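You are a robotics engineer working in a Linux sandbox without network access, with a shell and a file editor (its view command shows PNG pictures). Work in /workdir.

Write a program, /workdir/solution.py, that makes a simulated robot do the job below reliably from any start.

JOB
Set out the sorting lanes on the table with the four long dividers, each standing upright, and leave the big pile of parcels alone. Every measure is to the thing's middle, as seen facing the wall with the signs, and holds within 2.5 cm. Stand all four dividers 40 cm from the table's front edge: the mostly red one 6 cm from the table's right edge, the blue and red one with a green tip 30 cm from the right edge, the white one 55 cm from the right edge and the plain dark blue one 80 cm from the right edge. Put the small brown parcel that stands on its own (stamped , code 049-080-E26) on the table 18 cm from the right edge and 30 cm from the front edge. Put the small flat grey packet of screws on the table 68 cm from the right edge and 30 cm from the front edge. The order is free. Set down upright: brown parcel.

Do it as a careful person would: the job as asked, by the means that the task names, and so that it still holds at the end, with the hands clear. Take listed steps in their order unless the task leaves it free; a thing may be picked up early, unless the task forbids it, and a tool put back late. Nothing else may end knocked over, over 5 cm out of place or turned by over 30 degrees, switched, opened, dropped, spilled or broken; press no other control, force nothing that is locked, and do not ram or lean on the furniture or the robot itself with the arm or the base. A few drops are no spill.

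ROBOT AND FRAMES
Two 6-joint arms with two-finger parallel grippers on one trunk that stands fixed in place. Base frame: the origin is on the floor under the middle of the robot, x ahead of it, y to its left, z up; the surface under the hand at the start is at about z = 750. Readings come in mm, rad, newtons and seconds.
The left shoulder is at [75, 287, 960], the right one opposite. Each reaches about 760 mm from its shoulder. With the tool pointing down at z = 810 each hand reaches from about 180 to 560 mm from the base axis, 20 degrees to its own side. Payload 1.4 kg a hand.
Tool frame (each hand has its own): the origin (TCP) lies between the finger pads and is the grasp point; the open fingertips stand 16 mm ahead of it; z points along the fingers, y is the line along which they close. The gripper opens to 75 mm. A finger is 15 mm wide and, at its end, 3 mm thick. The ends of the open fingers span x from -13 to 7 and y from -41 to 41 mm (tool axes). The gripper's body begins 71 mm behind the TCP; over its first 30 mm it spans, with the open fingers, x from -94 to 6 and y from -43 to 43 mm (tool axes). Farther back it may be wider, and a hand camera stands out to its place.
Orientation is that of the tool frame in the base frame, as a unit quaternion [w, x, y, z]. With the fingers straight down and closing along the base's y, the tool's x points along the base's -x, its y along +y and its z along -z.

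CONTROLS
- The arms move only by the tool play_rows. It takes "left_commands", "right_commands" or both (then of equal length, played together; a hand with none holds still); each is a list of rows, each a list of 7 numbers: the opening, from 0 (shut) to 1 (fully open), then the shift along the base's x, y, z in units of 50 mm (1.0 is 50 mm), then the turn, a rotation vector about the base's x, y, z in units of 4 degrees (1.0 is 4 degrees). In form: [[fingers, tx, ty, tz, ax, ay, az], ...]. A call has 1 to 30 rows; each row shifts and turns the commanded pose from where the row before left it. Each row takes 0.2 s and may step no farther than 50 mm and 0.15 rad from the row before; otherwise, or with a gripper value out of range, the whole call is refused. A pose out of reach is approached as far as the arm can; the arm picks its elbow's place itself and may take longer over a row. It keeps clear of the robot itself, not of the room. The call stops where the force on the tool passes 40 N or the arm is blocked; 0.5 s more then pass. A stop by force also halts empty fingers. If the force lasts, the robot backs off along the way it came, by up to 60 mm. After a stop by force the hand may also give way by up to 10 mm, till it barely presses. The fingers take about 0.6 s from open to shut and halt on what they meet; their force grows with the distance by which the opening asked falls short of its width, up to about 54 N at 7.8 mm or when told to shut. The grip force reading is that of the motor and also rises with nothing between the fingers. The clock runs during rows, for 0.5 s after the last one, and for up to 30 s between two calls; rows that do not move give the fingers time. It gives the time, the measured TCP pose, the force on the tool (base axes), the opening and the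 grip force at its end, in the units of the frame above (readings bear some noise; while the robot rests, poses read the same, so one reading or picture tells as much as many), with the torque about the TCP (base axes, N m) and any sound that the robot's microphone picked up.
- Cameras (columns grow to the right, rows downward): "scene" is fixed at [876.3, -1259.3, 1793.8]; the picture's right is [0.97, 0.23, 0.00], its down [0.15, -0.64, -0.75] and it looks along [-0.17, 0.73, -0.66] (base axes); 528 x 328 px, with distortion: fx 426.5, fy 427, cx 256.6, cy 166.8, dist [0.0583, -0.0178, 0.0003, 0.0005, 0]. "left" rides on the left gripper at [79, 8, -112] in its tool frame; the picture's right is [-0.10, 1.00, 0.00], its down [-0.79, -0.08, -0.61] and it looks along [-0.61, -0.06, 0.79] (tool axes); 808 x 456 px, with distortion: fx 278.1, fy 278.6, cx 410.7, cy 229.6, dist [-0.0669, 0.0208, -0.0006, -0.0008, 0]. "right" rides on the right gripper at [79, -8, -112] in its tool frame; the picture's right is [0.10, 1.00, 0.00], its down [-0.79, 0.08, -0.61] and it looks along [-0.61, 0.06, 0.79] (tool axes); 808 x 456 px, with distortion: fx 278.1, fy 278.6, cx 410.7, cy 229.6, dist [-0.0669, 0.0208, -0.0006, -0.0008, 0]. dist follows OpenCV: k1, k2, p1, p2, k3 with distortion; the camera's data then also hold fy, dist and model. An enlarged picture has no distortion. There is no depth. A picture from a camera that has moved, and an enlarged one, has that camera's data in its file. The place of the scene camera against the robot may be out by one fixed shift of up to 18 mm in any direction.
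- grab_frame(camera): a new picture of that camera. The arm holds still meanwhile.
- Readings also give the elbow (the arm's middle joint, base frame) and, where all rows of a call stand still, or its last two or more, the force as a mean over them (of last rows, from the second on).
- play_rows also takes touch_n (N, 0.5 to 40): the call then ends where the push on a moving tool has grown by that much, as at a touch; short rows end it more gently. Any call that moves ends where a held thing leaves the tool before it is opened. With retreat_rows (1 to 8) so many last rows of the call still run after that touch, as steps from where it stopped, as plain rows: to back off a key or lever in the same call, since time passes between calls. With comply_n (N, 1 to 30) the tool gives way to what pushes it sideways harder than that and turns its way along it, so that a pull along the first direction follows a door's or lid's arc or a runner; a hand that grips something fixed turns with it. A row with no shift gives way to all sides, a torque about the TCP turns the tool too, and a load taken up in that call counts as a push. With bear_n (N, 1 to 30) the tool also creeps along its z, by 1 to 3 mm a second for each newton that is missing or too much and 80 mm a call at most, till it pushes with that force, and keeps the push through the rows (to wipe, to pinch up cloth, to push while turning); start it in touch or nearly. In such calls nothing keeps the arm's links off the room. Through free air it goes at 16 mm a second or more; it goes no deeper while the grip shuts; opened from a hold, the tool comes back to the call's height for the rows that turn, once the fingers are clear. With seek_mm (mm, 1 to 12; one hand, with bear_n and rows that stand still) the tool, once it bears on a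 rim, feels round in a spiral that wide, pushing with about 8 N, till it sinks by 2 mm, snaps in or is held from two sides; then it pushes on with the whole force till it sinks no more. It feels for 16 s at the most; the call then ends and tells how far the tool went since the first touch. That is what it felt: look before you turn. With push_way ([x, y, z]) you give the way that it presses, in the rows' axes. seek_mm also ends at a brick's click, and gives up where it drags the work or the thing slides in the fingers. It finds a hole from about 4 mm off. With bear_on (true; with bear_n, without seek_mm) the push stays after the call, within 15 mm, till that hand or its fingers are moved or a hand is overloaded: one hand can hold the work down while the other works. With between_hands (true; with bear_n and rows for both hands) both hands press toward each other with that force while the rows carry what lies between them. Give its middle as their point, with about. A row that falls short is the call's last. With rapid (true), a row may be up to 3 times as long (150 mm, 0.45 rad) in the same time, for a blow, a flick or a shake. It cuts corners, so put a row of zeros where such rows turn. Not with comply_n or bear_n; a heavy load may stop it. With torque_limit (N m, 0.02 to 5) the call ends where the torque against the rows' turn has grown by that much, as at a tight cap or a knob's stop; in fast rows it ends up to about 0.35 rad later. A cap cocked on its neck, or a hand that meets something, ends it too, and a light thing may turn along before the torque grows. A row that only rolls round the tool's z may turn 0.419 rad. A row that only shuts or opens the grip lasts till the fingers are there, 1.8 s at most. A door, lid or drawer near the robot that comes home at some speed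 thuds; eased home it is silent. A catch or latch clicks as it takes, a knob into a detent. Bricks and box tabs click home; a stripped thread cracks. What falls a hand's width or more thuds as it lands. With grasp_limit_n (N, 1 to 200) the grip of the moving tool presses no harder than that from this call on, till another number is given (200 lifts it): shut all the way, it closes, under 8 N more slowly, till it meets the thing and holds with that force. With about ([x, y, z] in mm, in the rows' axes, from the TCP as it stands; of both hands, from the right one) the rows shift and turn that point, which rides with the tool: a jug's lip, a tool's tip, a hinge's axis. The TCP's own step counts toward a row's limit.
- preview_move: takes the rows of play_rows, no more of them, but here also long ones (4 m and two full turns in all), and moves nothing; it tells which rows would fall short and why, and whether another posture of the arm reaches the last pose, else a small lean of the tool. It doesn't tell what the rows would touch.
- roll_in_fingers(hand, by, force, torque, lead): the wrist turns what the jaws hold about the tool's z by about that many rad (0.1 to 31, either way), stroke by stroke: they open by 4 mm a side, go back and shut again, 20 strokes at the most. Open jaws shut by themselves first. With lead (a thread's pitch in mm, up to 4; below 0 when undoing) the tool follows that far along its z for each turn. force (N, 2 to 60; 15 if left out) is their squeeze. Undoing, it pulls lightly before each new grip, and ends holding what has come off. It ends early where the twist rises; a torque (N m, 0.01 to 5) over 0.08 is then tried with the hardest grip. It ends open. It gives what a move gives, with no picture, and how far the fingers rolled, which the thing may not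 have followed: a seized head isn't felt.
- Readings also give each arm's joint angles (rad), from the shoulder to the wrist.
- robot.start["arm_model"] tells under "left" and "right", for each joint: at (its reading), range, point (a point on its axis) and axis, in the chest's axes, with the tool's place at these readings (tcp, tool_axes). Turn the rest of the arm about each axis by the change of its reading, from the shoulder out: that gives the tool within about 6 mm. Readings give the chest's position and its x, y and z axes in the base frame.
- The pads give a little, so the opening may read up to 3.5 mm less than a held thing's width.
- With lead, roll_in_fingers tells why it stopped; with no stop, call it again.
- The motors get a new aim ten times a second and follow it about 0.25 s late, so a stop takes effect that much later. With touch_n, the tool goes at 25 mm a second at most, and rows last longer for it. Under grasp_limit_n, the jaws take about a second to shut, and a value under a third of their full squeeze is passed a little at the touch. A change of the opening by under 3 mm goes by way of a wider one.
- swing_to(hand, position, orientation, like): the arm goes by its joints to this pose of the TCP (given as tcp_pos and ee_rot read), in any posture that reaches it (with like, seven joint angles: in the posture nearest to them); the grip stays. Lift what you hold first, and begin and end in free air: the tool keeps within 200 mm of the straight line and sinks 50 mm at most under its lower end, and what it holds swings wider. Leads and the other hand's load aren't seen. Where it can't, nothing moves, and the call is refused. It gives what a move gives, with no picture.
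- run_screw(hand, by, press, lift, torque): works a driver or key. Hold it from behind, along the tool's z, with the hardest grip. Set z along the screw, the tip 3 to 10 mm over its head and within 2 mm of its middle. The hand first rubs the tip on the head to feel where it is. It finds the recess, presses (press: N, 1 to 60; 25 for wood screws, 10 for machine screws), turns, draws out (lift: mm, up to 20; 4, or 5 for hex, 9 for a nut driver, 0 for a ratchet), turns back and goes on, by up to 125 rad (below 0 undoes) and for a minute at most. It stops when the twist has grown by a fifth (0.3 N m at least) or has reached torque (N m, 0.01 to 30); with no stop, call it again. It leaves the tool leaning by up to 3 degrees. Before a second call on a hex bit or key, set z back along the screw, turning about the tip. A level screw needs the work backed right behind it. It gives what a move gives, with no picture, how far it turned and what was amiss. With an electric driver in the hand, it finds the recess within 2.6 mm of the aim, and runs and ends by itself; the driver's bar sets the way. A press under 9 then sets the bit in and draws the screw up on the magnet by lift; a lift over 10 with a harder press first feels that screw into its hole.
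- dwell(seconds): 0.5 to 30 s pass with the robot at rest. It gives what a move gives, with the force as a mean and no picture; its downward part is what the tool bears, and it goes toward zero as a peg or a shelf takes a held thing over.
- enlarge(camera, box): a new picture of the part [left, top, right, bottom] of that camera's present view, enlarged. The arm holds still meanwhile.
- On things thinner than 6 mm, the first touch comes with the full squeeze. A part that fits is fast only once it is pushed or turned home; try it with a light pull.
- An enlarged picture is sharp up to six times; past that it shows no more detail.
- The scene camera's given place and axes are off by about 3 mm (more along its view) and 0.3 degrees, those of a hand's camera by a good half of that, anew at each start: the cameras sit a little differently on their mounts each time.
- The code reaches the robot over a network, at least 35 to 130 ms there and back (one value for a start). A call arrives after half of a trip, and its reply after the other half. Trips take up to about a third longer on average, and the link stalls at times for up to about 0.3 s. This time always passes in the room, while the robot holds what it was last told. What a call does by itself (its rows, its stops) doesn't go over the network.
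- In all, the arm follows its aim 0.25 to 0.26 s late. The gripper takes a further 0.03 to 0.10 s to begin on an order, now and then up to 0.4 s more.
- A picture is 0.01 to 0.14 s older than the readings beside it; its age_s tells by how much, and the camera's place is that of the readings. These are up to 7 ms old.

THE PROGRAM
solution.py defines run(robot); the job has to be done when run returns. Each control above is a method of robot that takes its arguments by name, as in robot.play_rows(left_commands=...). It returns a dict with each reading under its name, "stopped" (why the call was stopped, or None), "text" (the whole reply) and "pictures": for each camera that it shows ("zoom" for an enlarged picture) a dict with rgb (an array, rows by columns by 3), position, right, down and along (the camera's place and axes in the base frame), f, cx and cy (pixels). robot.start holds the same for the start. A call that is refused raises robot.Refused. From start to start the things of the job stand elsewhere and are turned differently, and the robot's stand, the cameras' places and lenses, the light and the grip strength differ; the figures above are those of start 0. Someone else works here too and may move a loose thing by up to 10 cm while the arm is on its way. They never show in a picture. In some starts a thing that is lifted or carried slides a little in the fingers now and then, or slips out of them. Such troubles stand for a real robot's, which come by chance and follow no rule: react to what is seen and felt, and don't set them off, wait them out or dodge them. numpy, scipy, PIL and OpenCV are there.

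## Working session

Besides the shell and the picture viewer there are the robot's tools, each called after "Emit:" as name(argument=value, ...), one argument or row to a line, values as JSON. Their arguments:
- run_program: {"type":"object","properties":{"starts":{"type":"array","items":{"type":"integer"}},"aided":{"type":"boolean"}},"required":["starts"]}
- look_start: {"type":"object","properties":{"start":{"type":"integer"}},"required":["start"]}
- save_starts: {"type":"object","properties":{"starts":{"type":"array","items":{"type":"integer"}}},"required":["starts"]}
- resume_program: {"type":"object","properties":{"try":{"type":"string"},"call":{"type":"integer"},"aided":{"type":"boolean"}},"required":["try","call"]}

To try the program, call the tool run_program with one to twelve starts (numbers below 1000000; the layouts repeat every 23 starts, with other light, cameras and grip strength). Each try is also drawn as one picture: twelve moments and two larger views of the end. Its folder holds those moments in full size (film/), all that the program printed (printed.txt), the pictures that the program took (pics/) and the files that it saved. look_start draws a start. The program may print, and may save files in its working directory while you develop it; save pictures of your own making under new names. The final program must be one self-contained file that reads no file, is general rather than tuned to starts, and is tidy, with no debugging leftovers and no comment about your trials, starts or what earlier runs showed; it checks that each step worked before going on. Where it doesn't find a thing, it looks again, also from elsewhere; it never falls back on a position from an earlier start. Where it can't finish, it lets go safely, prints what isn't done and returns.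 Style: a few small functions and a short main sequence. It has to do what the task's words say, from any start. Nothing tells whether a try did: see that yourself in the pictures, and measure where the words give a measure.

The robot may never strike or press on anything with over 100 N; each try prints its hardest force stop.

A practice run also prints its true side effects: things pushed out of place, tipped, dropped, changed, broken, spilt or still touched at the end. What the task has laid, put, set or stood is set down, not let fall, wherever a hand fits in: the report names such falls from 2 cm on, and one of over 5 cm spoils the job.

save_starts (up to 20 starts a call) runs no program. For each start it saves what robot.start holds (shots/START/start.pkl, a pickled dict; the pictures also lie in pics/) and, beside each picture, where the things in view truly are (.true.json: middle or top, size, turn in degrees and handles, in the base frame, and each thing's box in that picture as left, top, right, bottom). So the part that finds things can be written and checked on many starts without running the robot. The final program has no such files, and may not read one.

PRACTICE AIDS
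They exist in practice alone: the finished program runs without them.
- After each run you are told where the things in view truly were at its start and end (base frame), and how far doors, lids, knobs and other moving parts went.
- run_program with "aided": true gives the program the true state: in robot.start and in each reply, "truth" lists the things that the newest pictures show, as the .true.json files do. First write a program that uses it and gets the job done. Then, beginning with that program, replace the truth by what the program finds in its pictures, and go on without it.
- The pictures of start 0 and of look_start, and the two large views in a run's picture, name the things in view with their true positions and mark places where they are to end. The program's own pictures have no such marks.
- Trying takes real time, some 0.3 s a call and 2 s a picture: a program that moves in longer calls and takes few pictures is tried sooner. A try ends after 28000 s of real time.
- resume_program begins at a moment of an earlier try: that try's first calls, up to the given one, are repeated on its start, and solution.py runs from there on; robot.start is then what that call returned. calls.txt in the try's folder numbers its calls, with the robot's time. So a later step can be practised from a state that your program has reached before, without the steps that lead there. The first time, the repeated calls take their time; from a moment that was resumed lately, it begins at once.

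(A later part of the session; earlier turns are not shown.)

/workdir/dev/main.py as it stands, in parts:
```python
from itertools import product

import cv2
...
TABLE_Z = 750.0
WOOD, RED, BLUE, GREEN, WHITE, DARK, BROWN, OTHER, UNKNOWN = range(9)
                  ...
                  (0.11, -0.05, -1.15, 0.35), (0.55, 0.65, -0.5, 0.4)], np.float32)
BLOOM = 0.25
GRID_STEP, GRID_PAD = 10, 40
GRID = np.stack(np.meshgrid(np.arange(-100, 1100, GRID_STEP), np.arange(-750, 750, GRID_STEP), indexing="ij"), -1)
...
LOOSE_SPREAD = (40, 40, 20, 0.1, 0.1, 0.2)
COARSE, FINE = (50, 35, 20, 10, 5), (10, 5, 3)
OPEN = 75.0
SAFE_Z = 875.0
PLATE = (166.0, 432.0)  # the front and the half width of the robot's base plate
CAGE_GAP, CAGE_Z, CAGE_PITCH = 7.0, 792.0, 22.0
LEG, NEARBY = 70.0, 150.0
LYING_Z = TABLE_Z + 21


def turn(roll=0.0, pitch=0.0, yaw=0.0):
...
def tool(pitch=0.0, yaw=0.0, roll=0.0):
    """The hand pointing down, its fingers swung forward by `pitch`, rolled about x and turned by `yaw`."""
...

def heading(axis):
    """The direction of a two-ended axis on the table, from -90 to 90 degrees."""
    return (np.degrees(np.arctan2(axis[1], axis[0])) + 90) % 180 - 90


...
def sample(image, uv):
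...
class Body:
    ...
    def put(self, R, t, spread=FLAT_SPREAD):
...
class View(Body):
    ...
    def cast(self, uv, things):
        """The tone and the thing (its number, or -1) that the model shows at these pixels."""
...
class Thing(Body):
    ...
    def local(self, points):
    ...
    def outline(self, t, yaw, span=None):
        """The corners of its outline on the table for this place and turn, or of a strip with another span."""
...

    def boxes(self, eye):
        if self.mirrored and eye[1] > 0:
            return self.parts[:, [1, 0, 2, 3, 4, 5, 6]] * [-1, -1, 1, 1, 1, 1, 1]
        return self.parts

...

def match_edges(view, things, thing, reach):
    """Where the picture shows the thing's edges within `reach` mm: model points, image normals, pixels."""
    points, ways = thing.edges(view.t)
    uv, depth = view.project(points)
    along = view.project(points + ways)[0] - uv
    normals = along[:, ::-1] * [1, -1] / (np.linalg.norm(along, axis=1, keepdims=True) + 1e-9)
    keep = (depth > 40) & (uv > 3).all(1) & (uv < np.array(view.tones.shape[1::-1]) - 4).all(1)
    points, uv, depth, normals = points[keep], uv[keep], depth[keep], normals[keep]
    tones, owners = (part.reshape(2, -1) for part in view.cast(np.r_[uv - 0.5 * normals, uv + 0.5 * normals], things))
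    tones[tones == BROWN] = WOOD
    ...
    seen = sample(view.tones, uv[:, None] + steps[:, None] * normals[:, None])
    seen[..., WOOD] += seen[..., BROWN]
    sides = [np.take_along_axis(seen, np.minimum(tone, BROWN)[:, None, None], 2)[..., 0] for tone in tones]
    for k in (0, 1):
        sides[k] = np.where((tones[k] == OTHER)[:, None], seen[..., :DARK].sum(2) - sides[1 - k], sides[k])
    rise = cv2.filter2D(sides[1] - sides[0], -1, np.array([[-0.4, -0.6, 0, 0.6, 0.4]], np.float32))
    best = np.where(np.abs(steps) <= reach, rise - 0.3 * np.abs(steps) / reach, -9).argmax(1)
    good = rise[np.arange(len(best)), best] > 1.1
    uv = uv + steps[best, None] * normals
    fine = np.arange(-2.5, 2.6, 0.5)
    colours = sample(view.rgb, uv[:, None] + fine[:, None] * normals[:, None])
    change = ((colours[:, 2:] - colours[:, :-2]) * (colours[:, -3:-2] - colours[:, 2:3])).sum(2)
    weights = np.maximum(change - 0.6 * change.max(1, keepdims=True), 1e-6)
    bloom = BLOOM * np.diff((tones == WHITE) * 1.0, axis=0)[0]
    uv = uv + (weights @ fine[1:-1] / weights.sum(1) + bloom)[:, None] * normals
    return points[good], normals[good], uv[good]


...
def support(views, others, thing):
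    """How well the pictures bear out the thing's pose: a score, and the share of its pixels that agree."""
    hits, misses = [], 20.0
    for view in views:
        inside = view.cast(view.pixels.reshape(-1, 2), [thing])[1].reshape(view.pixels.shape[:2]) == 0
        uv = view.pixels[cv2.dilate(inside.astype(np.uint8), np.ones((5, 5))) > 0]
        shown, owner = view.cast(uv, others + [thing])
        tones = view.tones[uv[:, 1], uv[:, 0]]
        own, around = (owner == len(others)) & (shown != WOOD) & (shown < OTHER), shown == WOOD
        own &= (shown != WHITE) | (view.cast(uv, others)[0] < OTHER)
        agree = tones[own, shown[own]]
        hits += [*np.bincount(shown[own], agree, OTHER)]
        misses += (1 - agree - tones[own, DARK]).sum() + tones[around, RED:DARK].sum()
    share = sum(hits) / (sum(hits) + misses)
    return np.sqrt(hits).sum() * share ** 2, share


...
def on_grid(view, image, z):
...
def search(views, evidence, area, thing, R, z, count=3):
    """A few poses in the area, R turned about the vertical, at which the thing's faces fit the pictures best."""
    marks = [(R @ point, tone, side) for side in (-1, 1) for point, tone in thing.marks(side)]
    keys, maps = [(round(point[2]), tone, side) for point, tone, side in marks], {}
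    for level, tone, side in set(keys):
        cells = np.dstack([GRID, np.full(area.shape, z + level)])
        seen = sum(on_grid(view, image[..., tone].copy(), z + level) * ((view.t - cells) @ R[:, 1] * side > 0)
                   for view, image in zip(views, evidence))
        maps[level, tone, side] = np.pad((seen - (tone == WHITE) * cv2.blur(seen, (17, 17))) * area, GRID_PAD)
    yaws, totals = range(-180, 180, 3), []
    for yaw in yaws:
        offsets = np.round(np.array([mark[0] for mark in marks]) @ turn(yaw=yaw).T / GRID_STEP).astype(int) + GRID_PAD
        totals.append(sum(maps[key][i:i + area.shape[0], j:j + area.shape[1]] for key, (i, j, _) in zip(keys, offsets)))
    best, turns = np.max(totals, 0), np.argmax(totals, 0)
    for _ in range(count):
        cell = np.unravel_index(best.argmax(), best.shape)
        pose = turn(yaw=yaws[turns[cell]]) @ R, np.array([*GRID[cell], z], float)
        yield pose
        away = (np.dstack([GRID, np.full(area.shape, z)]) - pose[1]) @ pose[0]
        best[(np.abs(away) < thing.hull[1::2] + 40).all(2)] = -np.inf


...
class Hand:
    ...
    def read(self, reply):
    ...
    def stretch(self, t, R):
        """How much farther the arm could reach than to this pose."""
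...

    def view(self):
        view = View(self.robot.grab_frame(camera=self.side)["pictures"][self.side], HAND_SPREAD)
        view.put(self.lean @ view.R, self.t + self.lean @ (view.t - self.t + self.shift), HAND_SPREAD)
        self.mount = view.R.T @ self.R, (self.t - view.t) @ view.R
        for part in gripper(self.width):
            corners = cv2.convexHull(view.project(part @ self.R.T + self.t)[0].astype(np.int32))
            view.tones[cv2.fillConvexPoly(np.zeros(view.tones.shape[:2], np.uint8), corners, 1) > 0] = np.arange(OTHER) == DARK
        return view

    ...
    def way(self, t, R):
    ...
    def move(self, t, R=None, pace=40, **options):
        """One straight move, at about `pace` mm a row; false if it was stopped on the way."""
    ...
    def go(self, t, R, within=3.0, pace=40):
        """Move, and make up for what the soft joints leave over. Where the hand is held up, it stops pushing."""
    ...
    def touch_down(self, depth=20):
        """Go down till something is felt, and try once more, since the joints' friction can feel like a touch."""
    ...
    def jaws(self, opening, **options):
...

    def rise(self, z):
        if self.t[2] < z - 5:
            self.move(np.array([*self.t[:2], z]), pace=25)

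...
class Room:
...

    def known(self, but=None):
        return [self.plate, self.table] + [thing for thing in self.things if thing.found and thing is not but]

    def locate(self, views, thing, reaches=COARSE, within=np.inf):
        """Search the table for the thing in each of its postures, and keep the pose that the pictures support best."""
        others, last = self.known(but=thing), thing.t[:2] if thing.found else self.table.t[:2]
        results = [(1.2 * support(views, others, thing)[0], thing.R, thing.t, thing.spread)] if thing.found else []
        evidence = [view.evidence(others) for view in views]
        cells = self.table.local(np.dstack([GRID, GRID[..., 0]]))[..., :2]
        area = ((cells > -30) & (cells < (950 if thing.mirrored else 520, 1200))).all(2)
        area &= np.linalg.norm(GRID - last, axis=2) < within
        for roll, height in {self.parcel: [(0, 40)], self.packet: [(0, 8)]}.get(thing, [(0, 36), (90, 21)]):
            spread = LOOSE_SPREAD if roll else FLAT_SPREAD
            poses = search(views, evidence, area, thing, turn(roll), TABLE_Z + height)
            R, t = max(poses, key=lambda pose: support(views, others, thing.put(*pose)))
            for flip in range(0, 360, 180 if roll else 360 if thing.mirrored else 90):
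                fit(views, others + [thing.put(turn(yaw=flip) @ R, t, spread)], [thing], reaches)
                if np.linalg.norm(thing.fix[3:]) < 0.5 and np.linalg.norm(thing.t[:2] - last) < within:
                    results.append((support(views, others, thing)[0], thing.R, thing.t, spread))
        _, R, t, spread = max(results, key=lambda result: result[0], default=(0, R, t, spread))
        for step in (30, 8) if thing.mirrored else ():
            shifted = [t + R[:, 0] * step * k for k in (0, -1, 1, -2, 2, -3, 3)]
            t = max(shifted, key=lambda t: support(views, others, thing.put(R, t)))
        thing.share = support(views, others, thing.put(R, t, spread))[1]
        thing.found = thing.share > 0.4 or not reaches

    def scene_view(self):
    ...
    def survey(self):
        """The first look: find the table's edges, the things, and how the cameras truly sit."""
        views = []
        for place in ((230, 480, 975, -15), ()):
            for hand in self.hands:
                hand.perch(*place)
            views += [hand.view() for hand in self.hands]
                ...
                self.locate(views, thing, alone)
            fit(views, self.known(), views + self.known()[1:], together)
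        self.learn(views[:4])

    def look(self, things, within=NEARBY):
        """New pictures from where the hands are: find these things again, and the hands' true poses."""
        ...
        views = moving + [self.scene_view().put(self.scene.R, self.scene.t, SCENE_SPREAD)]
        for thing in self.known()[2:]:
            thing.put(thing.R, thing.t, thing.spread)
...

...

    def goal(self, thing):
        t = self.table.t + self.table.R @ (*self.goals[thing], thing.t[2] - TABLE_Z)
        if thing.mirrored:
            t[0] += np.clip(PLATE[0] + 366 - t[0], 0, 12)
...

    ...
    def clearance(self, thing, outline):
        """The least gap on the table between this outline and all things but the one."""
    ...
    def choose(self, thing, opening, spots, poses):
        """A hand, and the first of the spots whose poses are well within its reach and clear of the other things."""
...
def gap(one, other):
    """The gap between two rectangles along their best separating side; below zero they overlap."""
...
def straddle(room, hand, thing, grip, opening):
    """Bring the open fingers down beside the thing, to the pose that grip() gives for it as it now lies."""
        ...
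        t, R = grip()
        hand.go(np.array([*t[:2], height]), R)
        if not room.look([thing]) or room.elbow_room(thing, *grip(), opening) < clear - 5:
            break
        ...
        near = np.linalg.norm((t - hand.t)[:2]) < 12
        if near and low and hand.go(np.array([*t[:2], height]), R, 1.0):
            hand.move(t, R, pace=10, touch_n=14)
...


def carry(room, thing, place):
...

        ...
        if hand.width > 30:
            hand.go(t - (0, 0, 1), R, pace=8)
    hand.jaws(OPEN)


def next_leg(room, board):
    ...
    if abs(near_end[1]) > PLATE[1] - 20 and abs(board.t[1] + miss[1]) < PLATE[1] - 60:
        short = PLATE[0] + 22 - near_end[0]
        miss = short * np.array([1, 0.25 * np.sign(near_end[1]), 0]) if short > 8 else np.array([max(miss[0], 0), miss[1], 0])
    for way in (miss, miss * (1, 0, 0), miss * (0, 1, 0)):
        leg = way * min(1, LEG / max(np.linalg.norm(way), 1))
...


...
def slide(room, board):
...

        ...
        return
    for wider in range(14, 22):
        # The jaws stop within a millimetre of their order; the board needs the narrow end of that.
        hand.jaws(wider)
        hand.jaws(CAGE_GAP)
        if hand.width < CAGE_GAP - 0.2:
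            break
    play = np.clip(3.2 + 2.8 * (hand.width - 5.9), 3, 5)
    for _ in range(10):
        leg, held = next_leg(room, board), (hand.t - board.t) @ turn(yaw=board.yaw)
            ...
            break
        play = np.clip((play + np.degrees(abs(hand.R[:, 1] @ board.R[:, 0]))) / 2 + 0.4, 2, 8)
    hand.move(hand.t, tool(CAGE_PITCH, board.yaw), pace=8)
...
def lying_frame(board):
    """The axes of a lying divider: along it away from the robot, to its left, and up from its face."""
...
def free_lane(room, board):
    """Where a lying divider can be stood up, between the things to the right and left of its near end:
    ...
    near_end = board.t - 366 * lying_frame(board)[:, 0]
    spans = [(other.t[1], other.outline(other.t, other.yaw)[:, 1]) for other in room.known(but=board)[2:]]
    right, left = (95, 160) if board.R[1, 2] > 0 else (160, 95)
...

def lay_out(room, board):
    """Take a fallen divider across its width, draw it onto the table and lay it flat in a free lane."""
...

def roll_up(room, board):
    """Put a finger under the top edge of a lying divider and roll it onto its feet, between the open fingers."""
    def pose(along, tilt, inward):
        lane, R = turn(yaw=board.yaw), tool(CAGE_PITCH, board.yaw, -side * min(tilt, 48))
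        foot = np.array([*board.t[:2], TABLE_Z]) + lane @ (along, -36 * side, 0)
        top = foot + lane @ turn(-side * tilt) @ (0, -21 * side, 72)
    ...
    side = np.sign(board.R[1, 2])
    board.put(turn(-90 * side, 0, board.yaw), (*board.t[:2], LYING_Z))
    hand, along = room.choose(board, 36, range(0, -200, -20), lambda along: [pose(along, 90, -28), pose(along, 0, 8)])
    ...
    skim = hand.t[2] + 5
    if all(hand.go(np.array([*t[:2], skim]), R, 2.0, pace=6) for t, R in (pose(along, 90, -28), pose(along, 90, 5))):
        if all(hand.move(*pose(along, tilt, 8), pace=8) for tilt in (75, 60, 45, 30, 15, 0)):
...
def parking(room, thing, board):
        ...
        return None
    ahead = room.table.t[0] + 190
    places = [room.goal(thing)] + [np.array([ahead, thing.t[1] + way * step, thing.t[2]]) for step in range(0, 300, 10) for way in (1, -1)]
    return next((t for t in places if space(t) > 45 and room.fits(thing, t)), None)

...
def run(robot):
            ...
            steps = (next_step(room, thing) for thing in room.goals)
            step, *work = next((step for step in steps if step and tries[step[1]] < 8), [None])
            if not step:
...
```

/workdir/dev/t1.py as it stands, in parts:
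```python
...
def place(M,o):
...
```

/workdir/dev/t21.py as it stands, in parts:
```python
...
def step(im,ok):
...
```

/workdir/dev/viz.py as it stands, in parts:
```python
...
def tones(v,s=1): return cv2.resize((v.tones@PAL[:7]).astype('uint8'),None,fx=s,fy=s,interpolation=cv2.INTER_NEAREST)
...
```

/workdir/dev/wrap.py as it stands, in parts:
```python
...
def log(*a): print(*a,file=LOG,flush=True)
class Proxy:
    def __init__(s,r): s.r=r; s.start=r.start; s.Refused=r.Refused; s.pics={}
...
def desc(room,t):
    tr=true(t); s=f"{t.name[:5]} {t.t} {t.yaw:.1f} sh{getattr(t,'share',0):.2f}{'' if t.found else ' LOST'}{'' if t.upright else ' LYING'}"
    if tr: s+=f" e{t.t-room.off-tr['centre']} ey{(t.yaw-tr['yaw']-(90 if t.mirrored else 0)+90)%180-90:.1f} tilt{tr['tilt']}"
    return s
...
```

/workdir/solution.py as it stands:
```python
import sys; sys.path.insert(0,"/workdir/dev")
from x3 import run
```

```bash
cd /workdir; python3 - <<'EOF'
import re
s=open('dev/main.py').read()
def rep(a,b):
    global s
    assert s.count(a)==1,a
    s=s.replace(a,b)
rep('''    for wider in range(14, 22):
        # The jaws stop within a millimetre of their order; the board needs the narrow end of that.
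        hand.jaws(wider)
        hand.jaws(CAGE_GAP)
        if hand.width < CAGE_GAP - 0.2:
            break
    play = np.clip(3.2 + 2.8 * (hand.width - 5.9), 3, 5)
''','''    play = 3.3 + 2 * (hand.cage() - 5.9)
''')
rep('''/ 2 + 0.4, 2, 8)''','''/ 2 + 0.4, 2, 10)''')
rep('''    def rise(self, z):''','''    def cage(self):
        """Narrow the jaws round a board without touching it, and give their gap, which is a millimetre uncertain."""
        for wider in (15, 23, 34):
            self.jaws(wider)
            self.jaws(CAGE_GAP)
            if self.width < CAGE_GAP + 0.4:
                break
        # With an order below their gap, the jaws would snap shut on a board that touches both.
        self.opening = self.width + 1
        return self.width

    def rise(self, z):''')
rep('CAGE_GAP, CAGE_Z, CAGE_PITCH = 7.0,','CAGE_GAP, CAGE_Z, CAGE_PITCH = 7.3,')
rep('''            hand.go(t - (0, 0, 1), R, pace=8)
''','''            hand.go(t + (0, 0, 7), R, pace=8)
            hand.touch_down(12)
''')
rep('''        own &= (shown != WHITE) | (view.cast(uv, others)[0] < OTHER)
''','''        own &= (shown != WHITE) | np.isin(view.cast(uv, others)[0], (WOOD, RED, BLUE, GREEN, BROWN))
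''')
open('dev/main.py','w').write(s)
EOF
printf 'import sys; sys.path.insert(0,"/workdir/dev")\nfrom wrap import run\n' > solution.py
sed -n '/CARRY packet/,/SLIDE blue/p' runs/037_start1/log.txt | cut -c1-170; sed -n '/CARRY packet/,/SLIDE blue/p' runs/037_start3/log.txt | cut -c1-170; sed -n '/CARRY parcel/,/LAY_OUT/p' runs/037_start50/log.txt | cut -c1-170
```

```text
CARRY packet goal [469. 169. 758.] [469. 169. 758.]
  look#190 packe [416. 312. 758.] -89.7 sh0.83 e[-0.  3. -0.] ey0.3 tilt0 | l [412.  312.5 893.6] y-89.8 w74.4
  look#195 packe [415. 311. 758.] -89.7 sh0.88 e[-0.  2. -0.] ey0.3 tilt0 | l [415.7 312.  832.6] y-89.5 w74.4
    move#197 [415. 311. 773.] err [ 1. -1.  6.] T F [-1.  0.  4.] w74.4
  look#204 packe [479. 308. 758.] 86.6 sh0.86 e[-1.  2. -0.] ey-0.4 tilt1 | l [425.5 308.1 777.7] y89.8 w74.4
  look#210 packe [478. 301. 758.] 84.7 sh0.87 e[-1. -2. -0.] ey-0.3 tilt0 | l [483.2 314.7 873.8] y87.4 w74.4
  look#215 packe [478. 301. 758.] 85.0 sh0.85 e[-1. -2. -0.] ey-0.0 tilt0 | l [477.2 301.3 872.1] y85.1 w74.4
  look#221 packe [478. 301. 758.] 84.9 sh0.87 e[-1. -1. -0.] ey-0.1 tilt0 | l [477.  301.9 831.9] y84.8 w74.4
    move#223 [478. 301. 773.] err [ 3. -1.  4.] T F [-0.  0.  1.] w74.4
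  look#227 packe [477. 302. 758.] 84.7 sh0.86 e[-1. -1. -0.] ey-0.3 tilt0 | l [476.7 300.1 773.3] y84.8 w74.4
      STOP 228 touch
    move#228 [477. 300. 753.] err [-1.  0. 14.] T F [ 0. -0.  1.] w74.4
    move#229 [477. 300. 753.] err [ 1. -1. 13.] T F [-5. -0.  8.] w74.4
    jaws 0 -> l [476.5 300.2 765.8] y84.9 w59.2
look#246 gre[-1.  1.] red[2. 2.] blu[-137. -188.] whi[ 2. -1.] par[1. 0.] pac[-2.  1.]
SLIDE blue divider goal [569. 289. 786.]
CARRY packet goal [519. 118. 758.] [519. 118. 758.]
  look#223 packe [346. 271. 758.] -73.8 sh0.86 e[ 1.  1. -0.] ey0.2 tilt0 | l [348.6 266.2 895.2] y-74.5 w74.9
  look#228 packe [347. 271. 758.] -74.0 sh0.86 e[ 1.  1. -0.] ey0.0 tilt0 | l [345.9 273.8 832.8] y-73.6 w74.9
    move#230 [347. 271. 773.] err [ 4. -1.  3.] T F [2. 1. 1.] w74.9
  look#234 packe [347. 272. 758.] -74.4 sh0.90 e[ 2.  1. -0.] ey-0.4 tilt0 | l [346.  271.9 772.3] y-74.0 w74.9
      STOP 235 touch
    move#235 [346. 272. 752.] err [ 1. -1. 14.] T F [ 1. -1. -0.] w74.9
      STOP 236 touch
    move#236 [346. 272. 752.] err [-1. -0. 14.] T F [ 0. -1.  1.] w74.9
    jaws 0 -> l [347.4 271.6 766.2] y-73.9 w59.1
      STOP 240 stopped in row 3 (left hand): the held thing left the tool; the commanded pose is now the measured one
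look#248 gre[-2. -0.] red[ 2. -2.] blu[   4. -121.] whi[2. 3.] par[-0.  1.] pac[ 175. -152.]
CARRY packet goal [519. 118. 758.] [519. 118. 758.]
  look#255 packe [345. 271. 758.] -74.9 sh0.85 e[ 1.  1. -0.] ey0.1 tilt0 | l [347.5 268.  894.7] y-75.1 w74.9
  look#259 packe [346. 272. 758.] -75.1 sh0.88 e[ 1.  2. -0.] ey-0.1 tilt0 | l [346.1 270.8 834.8] y-75.2 w74.9
    move#264 [346. 272. 773.] err [ 2. -1.  7.] T F [-0. -0.  3.] w74.9
  look#268 packe [346. 272. 758.] -75.3 sh0.89 e[ 1.  2. -0.] ey-0.3 tilt0 | l [344.2 272.9 771.9] y-74.9 w74.9
      STOP 269 touch
    move#269 [344. 273. 752.] err [-0.  0. 14.] T F [-1.  0.  2.] w74.9
      STOP 270 touch
    move#270 [344. 273. 752.] err [-2.  0. 14.] T F [0. 0. 1.] w74.9
    jaws 0 -> l [343.4 274.  766.1] y-74.8 w59.1
look#286 gre[-2. -0.] red[ 2. -1.] blu[   5. -121.] whi[2. 3.] par[-0.  2.] pac[3. 3.]
SLIDE blue divider goal [619. 238. 786.]
CARRY parcel goal [ 467. -385.  790.] [ 467. -385.  790.]
  look#67 parce [ 345. -265.  790.] 2.2 sh0.69 e[-4.  1. -0.] ey2.2 tilt0 | r [ 344.6 -265.1  895.5] y2.0 w74.6
  look#71 parce [ 344. -266.  790.] 2.2 sh0.63 e[-4.  1. -0.] ey2.2 tilt0 | r [ 343.5 -265.2  863.5] y2.4 w74.6
      STOP 76 touch
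    move#76 [ 344. -266.  805.] err [ 4.  8. 40.] T F [2. 0. 0.] w74.6
  look#81 parce [ 344. -262.  790.] 1.3 sh0.66 e[-4.  1. -0.] ey2.3 tilt0 | r [ 344.4 -266.2  874.7] y2.0 w74.6
  look#87 parce [ 344. -262.  790.] 1.4 sh0.63 e[-4.  1. -0.] ey2.4 tilt0 | r [ 342.6 -263.7  863.2] y1.0 w74.6
    move#89 [ 344. -262.  805.] err [2. 1. 4.] T F [-0. -1.  2.] w74.6
  look#93 parce [ 342. -260.  790.] 0.8 sh0.52 e[-5.  1. -0.] ey1.8 tilt0 | r [ 345.6 -260.2  805.8] y1.4 w74.6
    jaws 0 -> r [ 344.9 -260.6  805.1] y1.3 w68.3
look#111 gre[ -59. -189.] red[0. 0.] blu[279.  76.]LYING whi[-82. -93.] par[-5. -2.] pac[ 38. -74.]
LAY_OUT blue divider goal [570. 234. 800.]
```

```bash
cd /workdir; ls runs/037_start65/pics | head -20; ls dev/t2*.py; grep -l survey dev/*.py
```

```text
000_left.json
000_left.png
000_right.json
000_right.png
000_scene.json
000_scene.png
003_right.json
003_right.png
004_left.json
004_left.png
008_right.json
008_right.png
009_left.json
009_left.png
010_scene.json
010_scene.png
014_right.json
014_right.png
015_left.json
015_left.png
dev/t2.py
dev/t20.py
dev/t21.py
dev/t22.py
dev/t23.py
dev/t24.py
dev/t25.py
dev/t26.py
dev/t27.py
dev/main.py
dev/main_028.py
dev/main_034.py
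dev/main_035.py
dev/main_037.py
dev/p1.py
dev/t7.py
dev/wrap.py
dev/x1.py
dev/x2.py
```

```bash
cd /workdir; mkdir -p runs/tmp_a/looks; cp runs/037_start65/looks/{014,060,090,136,175}.pkl runs/tmp_a/looks/; timeout 500 python3 dev/evl.py 0 1 tmp_a; rm -r runs/tmp_a; df -h /workdir | tail -1; du -sh runs
```

```text
0 5 [1.8 0.4 0.  0.2] [0.86, 0.86]
1 5 [2.3 1.1 0.  0.4] [0.82, 0.83]
2 5 [0.6 0.5 0.  0.3] [0.85, 0.85]
3 5 [0.8 0.6 2.6 0. ] [0.88, 0.88]
4 5 [0.3 1.  0.  2.3] [0.71, 0.72]
5 5 [0.7 1.4 0.  0.1] [0.71, 0.71]
/dev/vda        252G   12G   70G  14% /
9.4G	runs
```

```bash
cd /workdir; python3 - <<'EOF'
import ast,re,collections
s=open('dev/main.py').read(); T=ast.parse(s)
names=collections.Counter(re.findall(r'[A-Za-z_]\w*',s))
print('once:',[n for n in {x.id for x in ast.walk(T) if isinstance(x,ast.Name) and isinstance(x.ctx,ast.Store)}|{x.name for x in ast.walk(T) if isinstance(x,(ast.FunctionDef,ast.ClassDef))}|{x.attr for x in ast.walk(T) if isinstance(x,ast.Attribute) and isinstance(x.ctx,ast.Store)} if names[n]==1])
for f in ast.walk(T):
    if isinstance(f,ast.FunctionDef):
        st={x.id for x in ast.walk(f) if isinstance(x,ast.Name) and isinstance(x.ctx,ast.Store)}|{a.arg for a in f.args.args}
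        ld={x.id for x in ast.walk(f) if isinstance(x,ast.Name) and isinstance(x.ctx,ast.Load)}
        if st-ld-{'_','self'}: print(f.name,'unused',st-ld-{'_','self'})
        if f.end_lineno-f.lineno>25: print(f.name,'long',f.end_lineno-f.lineno+1)
for i,l in enumerate(s.split('\n'),1):
    if len(l)>120: print(i,len(l),l)
print(len(s.split('\n')))
EOF
```

```text
once: []
match_edges long 32
lay_out long 38
43 137     fingers = [[(x, side * (opening / 2 + y), z) for back, thick, z in rings for x in (back, 7) for y in (0, thick)] for side in (-1, 1)]
44 121     return [np.array(part) for part in (*fingers, [(x, y, z) for x in (-94, 7) for y in (-45, 45) for z in (-66, -140)])]
94 125         self.K = np.array([[picture["f"], 0, picture["cx"]], [0, picture.get("fy", picture["f"]), picture["cy"]], [0, 0, 1]])
95 124         rgb = cv2.undistort(np.ascontiguousarray(picture["rgb"]), self.K, np.array(picture.get("dist", np.zeros(5)), float))
132 124         self.name, self.parts, self.face_count, self.mirrored = name, np.array([*faces, *trim], float), len(faces), mirrored
230 121         matches = [(view, thing, thing.local(points), normals, found) for view, thing, points, normals, found in matches]
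336 121         wood = wood + on_grid(view, (tones[..., WOOD] + tones[..., BROWN] - 0.4) * clear, TABLE_Z) * (GRID[..., 0] < 350)
363 127             view.tones[cv2.fillConvexPoly(np.zeros(view.tones.shape[:2], np.uint8), corners, 1) > 0] = np.arange(OTHER) == DARK
555 124         return min((gap(outline, other.outline(other.t, other.yaw)) for other in self.known(but=thing)[2:]), default=np.inf)
563 124         gaps = [self.clearance(thing, thing.outline(thing.t + share * (t - thing.t), thing.yaw + share * (yaw - thing.yaw)))
581 122                 stretch = min(hand.stretch(np.array([*t[:2], z]), R) for t, R in poses(spot) for z in (t[2], SAFE_Z + 20))
650 126         miss = short * np.array([1, 0.25 * np.sign(near_end[1]), 0]) if short > 8 else np.array([max(miss[0], 0), miss[1], 0])
729 140     hand, spot = room.choose(board, OPEN, spots, lambda spot: [pose(*spot, 15, 8), pose(*spot, 0, -6), (lane + (spot[0], 0, 30), tool(15))])
774 122     """If the parcel or the packet hinders this divider: its own place, or else the nearest one that is out of the way."""
782 139     places = [room.goal(thing)] + [np.array([ahead, thing.t[1] + way * step, thing.t[2]]) for step in range(0, 300, 10) for way in (1, -1)]
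802 125     return roll_up if settled and abs(free_lane(room, thing)[1] - thing.t[1]) < 15 and abs(thing.yaw) < 8 else lay_out, thing
825
```

```bash
cd /workdir; cp dev/main.py dev/main_044.py; python3 - <<'EOF'
s=open('dev/main.py').read()
def rep(a,b):
    global s
    assert s.count(a)==1,a
    s=s.replace(a,b)
rep('''from itertools import product
''','''"""Sets out the sorting lanes: four upright dividers, a parcel and a packet of screws.

A model of coloured boxes is fitted to the three cameras' pictures. That gives the table's edges, the things' poses and
the hands' true poses. The program looks, takes one step, and looks again, till everything is seen at its place.
Lengths are in mm and angles in degrees; a pose is a rotation matrix R and a place t in the base frame.
"""
from itertools import product
''')
rep('''BLOOM = 0.25
GRID_STEP''','''BLOOM = 0.25  # pixels by which white spreads over its edges
GRID_STEP''')
rep('''COARSE, FINE = (50, 35, 20, 10, 5), (10, 5, 3)
''','''COARSE, FINE = (50, 35, 20, 10, 5), (10, 5, 3)  # how far each round of a fit looks for an edge
''')
rep('''LEG, NEARBY = 70.0, 150.0
LYING_Z = TABLE_Z + 21
''','''LEG = 70.0  # how far a divider slides between two looks
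NEARBY = 150.0  # how far from its last place a thing is sought first
LYING_Z = TABLE_Z + 21
MOST_STEPS = 8  # for each thing
''')
rep("tries[step[1]] < 8","tries[step[1]] < MOST_STEPS")
rep('''    fingers = [[(x, side * (opening / 2 + y), z) for back, thick, z in rings for x in (back, 7) for y in (0, thick)] for side in (-1, 1)]
    return [np.array(part) for part in (*fingers, [(x, y, z) for x in (-94, 7) for y in (-45, 45) for z in (-66, -140)])]
''','''    finger = np.array([(x, opening / 2 + y, z) for back, thick, z in rings for x in (back, 7) for y in (0, thick)])
    return [finger * (1, -1, 1), finger, np.array(list(product((-94, 7), (-45, 45), (-66, -140))))]
''')
rep('''        self.K = np.array([[picture["f"], 0, picture["cx"]], [0, picture.get("fy", picture["f"]), picture["cy"]], [0, 0, 1]])
        rgb = cv2.undistort(np.ascontiguousarray(picture["rgb"]), self.K, np.array(picture.get("dist", np.zeros(5)), float))
''','''        fy, distortion = picture.get("fy", picture["f"]), np.array(picture.get("dist", np.zeros(5)), float)
        self.K = np.array([[picture["f"], 0, picture["cx"]], [0, fy, picture["cy"]], [0, 0, 1]])
        rgb = cv2.undistort(np.ascontiguousarray(picture["rgb"]), self.K, distortion)
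''')
rep('''        self.name, self.parts, self.face_count, self.mirrored = name, np.array([*faces, *trim], float), len(faces), mirrored
        self.hull = np.c_[self.parts[:, 0:6:2].min(0), self.parts[:, 1:6:2].max(0)].ravel()
        self.found, self.patch, self.top = False, patch, np.zeros(3)
''','''        self.name, self.is_divider, self.patch = name, is_divider, patch
        self.parts, self.face_count = np.array([*faces, *trim], float), len(faces)
        self.hull = np.c_[self.parts[:, 0:6:2].min(0), self.parts[:, 1:6:2].max(0)].ravel()
        self.found, self.top = False, np.zeros(3)
''')
s=s.replace('mirrored','is_divider')
rep('''    def boxes(self, eye):
''','''    def boxes(self, eye):
        """Its boxes as seen from this point: a divider's two faces bear the same print, so its bands swap ends."""
''')
rep('''def match_edges(view, things, thing, reach):
''','''def sharpen(view, uv, normals, tones):
    """Shift edge pixels along their normals to where the colour changes fastest."""
    steps = np.arange(-2.5, 2.6, 0.5)
    colours = sample(view.rgb, uv[:, None] + steps[:, None] * normals[:, None])
    change = ((colours[:, 2:] - colours[:, :-2]) * (colours[:, -3:-2] - colours[:, 2:3])).sum(2)
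    weights = np.maximum(change - 0.6 * change.max(1, keepdims=True), 1e-6)
    bloom = BLOOM * np.diff((tones == WHITE) * 1.0, axis=0)[0]
    return uv + (weights @ steps[1:-1] / weights.sum(1) + bloom)[:, None] * normals


def match_edges(view, things, thing, reach):
''')
rep('''    uv = uv + steps[best, None] * normals
    fine = np.arange(-2.5, 2.6, 0.5)
    colours = sample(view.rgb, uv[:, None] + fine[:, None] * normals[:, None])
    change = ((colours[:, 2:] - colours[:, :-2]) * (colours[:, -3:-2] - colours[:, 2:3])).sum(2)
    weights = np.maximum(change - 0.6 * change.max(1, keepdims=True), 1e-6)
    bloom = BLOOM * np.diff((tones == WHITE) * 1.0, axis=0)[0]
    uv = uv + (weights @ fine[1:-1] / weights.sum(1) + bloom)[:, None] * normals
''','''    uv = sharpen(view, uv + steps[best, None] * normals, normals, tones)
''')
rep('''        matches = [(view, thing, thing.local(points), normals, found) for view, thing, points, normals, found in matches]
''','''        matches = [(view, thing, thing.local(points), *rest) for view, thing, points, *rest in matches]
''')
rep('''        wood = wood + on_grid(view, (tones[..., WOOD] + tones[..., BROWN] - 0.4) * clear, TABLE_Z) * (GRID[..., 0] < 350)
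''','''        wood = wood + on_grid(view, (tones[..., WOOD] + tones[..., BROWN] - 0.4) * clear, TABLE_Z)
    wood = wood * (GRID[..., 0] < 350)
''')
rep('''    def view(self):
''','''    def view(self):
        """A new picture from the hand's camera, with the gripper blanked out."""
''')
rep('''            view.tones[cv2.fillConvexPoly(np.zeros(view.tones.shape[:2], np.uint8), corners, 1) > 0] = np.arange(OTHER) == DARK
''','''            hidden = cv2.fillConvexPoly(np.zeros(view.tones.shape[:2], np.uint8), corners, 1) > 0
            view.tones[hidden] = np.arange(OTHER) == DARK
''')
rep('''        return min((gap(outline, other.outline(other.t, other.yaw)) for other in self.known(but=thing)[2:]), default=np.inf)
''','''        return min((gap(outline, other.outline(other.t, other.yaw)) for other in self.loose(but=thing)), default=np.inf)
''')
rep('''    def known(self, but=None):
        return [self.plate, self.table] + [thing for thing in self.things if thing.found and thing is not but]
''','''    def loose(self, but=None):
        return [thing for thing in self.things if thing.found and thing is not but]

    def known(self, but=None):
        return [self.plate, self.table] + self.loose(but)
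''')
rep("for thing in self.known()[2:]:","for thing in self.loose():")
rep("room.known(but=board)[2:]","room.loose(but=board)")
rep("views + self.known()[1:], together","views + [self.table] + self.loose(), together")
rep('''        gaps = [self.clearance(thing, thing.outline(thing.t + share * (t - thing.t), thing.yaw + share * (yaw - thing.yaw)))
                for share in np.linspace(0, 1, 20)]
''','''        way = zip(np.linspace(thing.t, t, 20), np.linspace(thing.yaw, yaw, 20))
        gaps = [self.clearance(thing, thing.outline(*pose)) for pose in way]
''')
rep('''                stretch = min(hand.stretch(np.array([*t[:2], z]), R) for t, R in poses(spot) for z in (t[2], SAFE_Z + 20))
''','''                stretch = min(hand.stretch(at_height(t, z), R) for t, R in poses(spot) for z in (t[2], SAFE_Z + 20))
''')
rep('''def heading(axis):''','''def at_height(t, z):
    return np.array([t[0], t[1], z], float)


def heading(axis):''')
rep("self.move(np.array([*self.t[:2], z]), pace=25)","self.move(at_height(self.t, z), pace=25)")
rep("hand.go(np.array([*t[:2], height]), R)\n","hand.go(at_height(t, height), R)\n")
rep("hand.go(np.array([*t[:2], height]), R, 1.0)","hand.go(at_height(t, height), R, 1.0)")
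rep("np.array([*board.t[:2], TABLE_Z]) + lane","at_height(board.t, TABLE_Z) + lane")
rep("(*board.t[:2], LYING_Z))","at_height(board.t, LYING_Z))")
rep("hand.go(np.array([*t[:2], skim]), R, 2.0, pace=6)","hand.go(at_height(t, skim), R, 2.0, pace=6)")
rep("np.array([*GRID[cell], z], float)","at_height(GRID[cell], z)")
rep('''        thing.share = support(views, others, thing.put(R, t, spread))[1]
        thing.found = thing.share > 0.4 or not reaches
''','''        thing.found = support(views, others, thing.put(R, t, spread))[1] > 0.4 or not reaches
''')
rep('''    def goal(self, thing):
''','''    def goal(self, thing):
        """The thing's place. A divider may keep a little short of it, to stay clear of the robot's base plate."""
''')
rep('''        short = PLATE[0] + 22 - near_end[0]
        miss = short * np.array([1, 0.25 * np.sign(near_end[1]), 0]) if short > 8 else np.array([max(miss[0], 0), miss[1], 0])
''','''        # Its near end has to pass the corner of the robot's base plate.
        short = PLATE[0] + 22 - near_end[0]
        miss = np.array([short, 0.25 * short * np.sign(near_end[1]), 0] if short > 8 else [max(miss[0], 0), miss[1], 0])
''')
a=s.index('def lay_out(room, board):'); b=s.index('def roll_up(room, board):')
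s=s[:a]+'''def draw_in(room, hand, board, lane):
    """Lift the lying divider in the hand just clear, take it to the lane and lay it down there."""
    def bring(x, z, roll=0, slope=0):
        frame = turn(roll, -slope, room.table.yaw)
        return hand.go((x, lane[1], z) + frame @ held, frame @ grip, pace=10)

    frame = lying_frame(board)
    near_end = board.t - 366 * frame[:, 0]
    held, face = (hand.t - near_end) @ frame, frame.T @ board.R
    grip = tool(np.degrees(np.arcsin(frame[:, 0] @ hand.R[:, 2])))
    start, end = max(near_end[0], room.table.t[0] - 45), lane[0] - 366
    # An overhanging end plate must pass, square and level, between the table's edge and the robot's base plate.
    done = (bring(start, max(near_end[2] + 5, LYING_Z - 6), slope=np.degrees(frame[2, 0]))
            and any(bring(start, LYING_Z + 14, roll) and bring(end, LYING_Z + 14, roll) for roll in (0, 3, -3))
            and bring(end, LYING_Z - 1))
    if not done:
        hand.touch_down(hand.t[2] - LYING_Z)
    frame = hand.R @ grip.T
    board.put(frame @ face, hand.t + frame @ ((366, 0, 0) - held), LOOSE_SPREAD)


def lay_out(room, board):
    """Take a fallen divider across its width and lay it flat in a free lane."""
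    def pose(along, side, roll, outward):
        # The jaws are hardly wider than the board: one finger goes down beside it first, and the hand rolls about that.
        frame = lying_frame(board)
        R = frame @ tool(15, 0, -side * roll)
        tip = board.t + frame @ (along, side * (OPEN / 2 + outward), -10)
        tip[2] = max(tip[2], TABLE_Z + 4)
        return tip - R @ (0, side * OPEN / 2, 16), R

    def poses(spot):
        return [pose(*spot, 15, 8), pose(*spot, 0, -6), (lane + (spot[0], 0, 30), tool(15))]

    lane = free_lane(room, board)
    hand, spot = room.choose(board, OPEN, product(range(0, -200, -20), (-1, 1)), poses)
    if not straddle(room, hand, board, lambda: pose(*spot, 15, 8), OPEN):
        return
    hand.go(*pose(*spot, 15, -3), pace=5)
    hand.move(*pose(*spot, 0, -6), pace=8)
    hand.touch_down()
    hand.jaws(0, grasp_limit_n=14)
    if hand.width > 62 and room.look([board]):
        draw_in(room, hand, board, lane)
    hand.jaws(OPEN)


'''+s[b:]
rep('''    """If the parcel or the packet hinders this divider: its own place, or else the nearest one that is out of the way."""
''','''    """If the parcel or the packet hinders this divider: its own place, or else the nearest one out of the way."""
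''')
rep('''    ahead = room.table.t[0] + 190
    places = [room.goal(thing)] + [np.array([ahead, thing.t[1] + way * step, thing.t[2]]) for step in range(0, 300, 10) for way in (1, -1)]
''','''    front = np.array([room.table.t[0] + 190, *thing.t[1:]])
    places = [room.goal(thing)] + [front + (0, way * step, 0) for step in range(0, 300, 10) for way in (1, -1)]
''')
rep('''    return roll_up if settled and abs(free_lane(room, thing)[1] - thing.t[1]) < 15 and abs(thing.yaw) < 8 else lay_out, thing
''','''    in_lane = abs(free_lane(room, thing)[1] - thing.t[1]) < 15 and abs(thing.yaw) < 8
    return roll_up if settled and in_lane else lay_out, thing
''')
open('dev/main.py','w').write(s)
w=open('dev/wrap.py').read().replace('t.mirrored','t.is_divider')
w=w.replace("class Proxy:","""_support=main.support
def _spy(views,others,thing):
    r=_support(views,others,thing); thing.share=r[1]; return r
main.support=_spy
class Proxy:""")
open('dev/wrap.py','w').write(w)
e=open('dev/evl.py').read().replace('t.mirrored','t.is_divider'); open('dev/evl.py','w').write(e)
EOF
awk 'length>120{print FILENAME": "FNR": "length}' dev/main.py; wc -l dev/main.py; mkdir -p runs/tmp_a/looks; cp runs/037_start65/looks/{014,060,090,136,175}.pkl runs/tmp_a/looks/; timeout 500 python3 dev/evl.py 0 1 tmp_a; rm -r runs/tmp_a; cat solution.py
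```

```text
858 dev/main.py
0 5 [1.8 0.4 0.  0.2] [0.86, 0.86]
1 5 [2.3 1.1 0.  0.4] [0.82, 0.83]
2 5 [0.6 0.5 0.  0.3] [0.85, 0.85]
3 5 [0.8 0.6 2.6 0. ] [0.88, 0.88]
4 5 [0.3 1.  0.  2.3] [0.71, 0.72]
5 5 [0.7 1.4 0.  0.1] [0.71, 0.71]
import sys; sys.path.insert(0,"/workdir/dev")
from wrap import run
```

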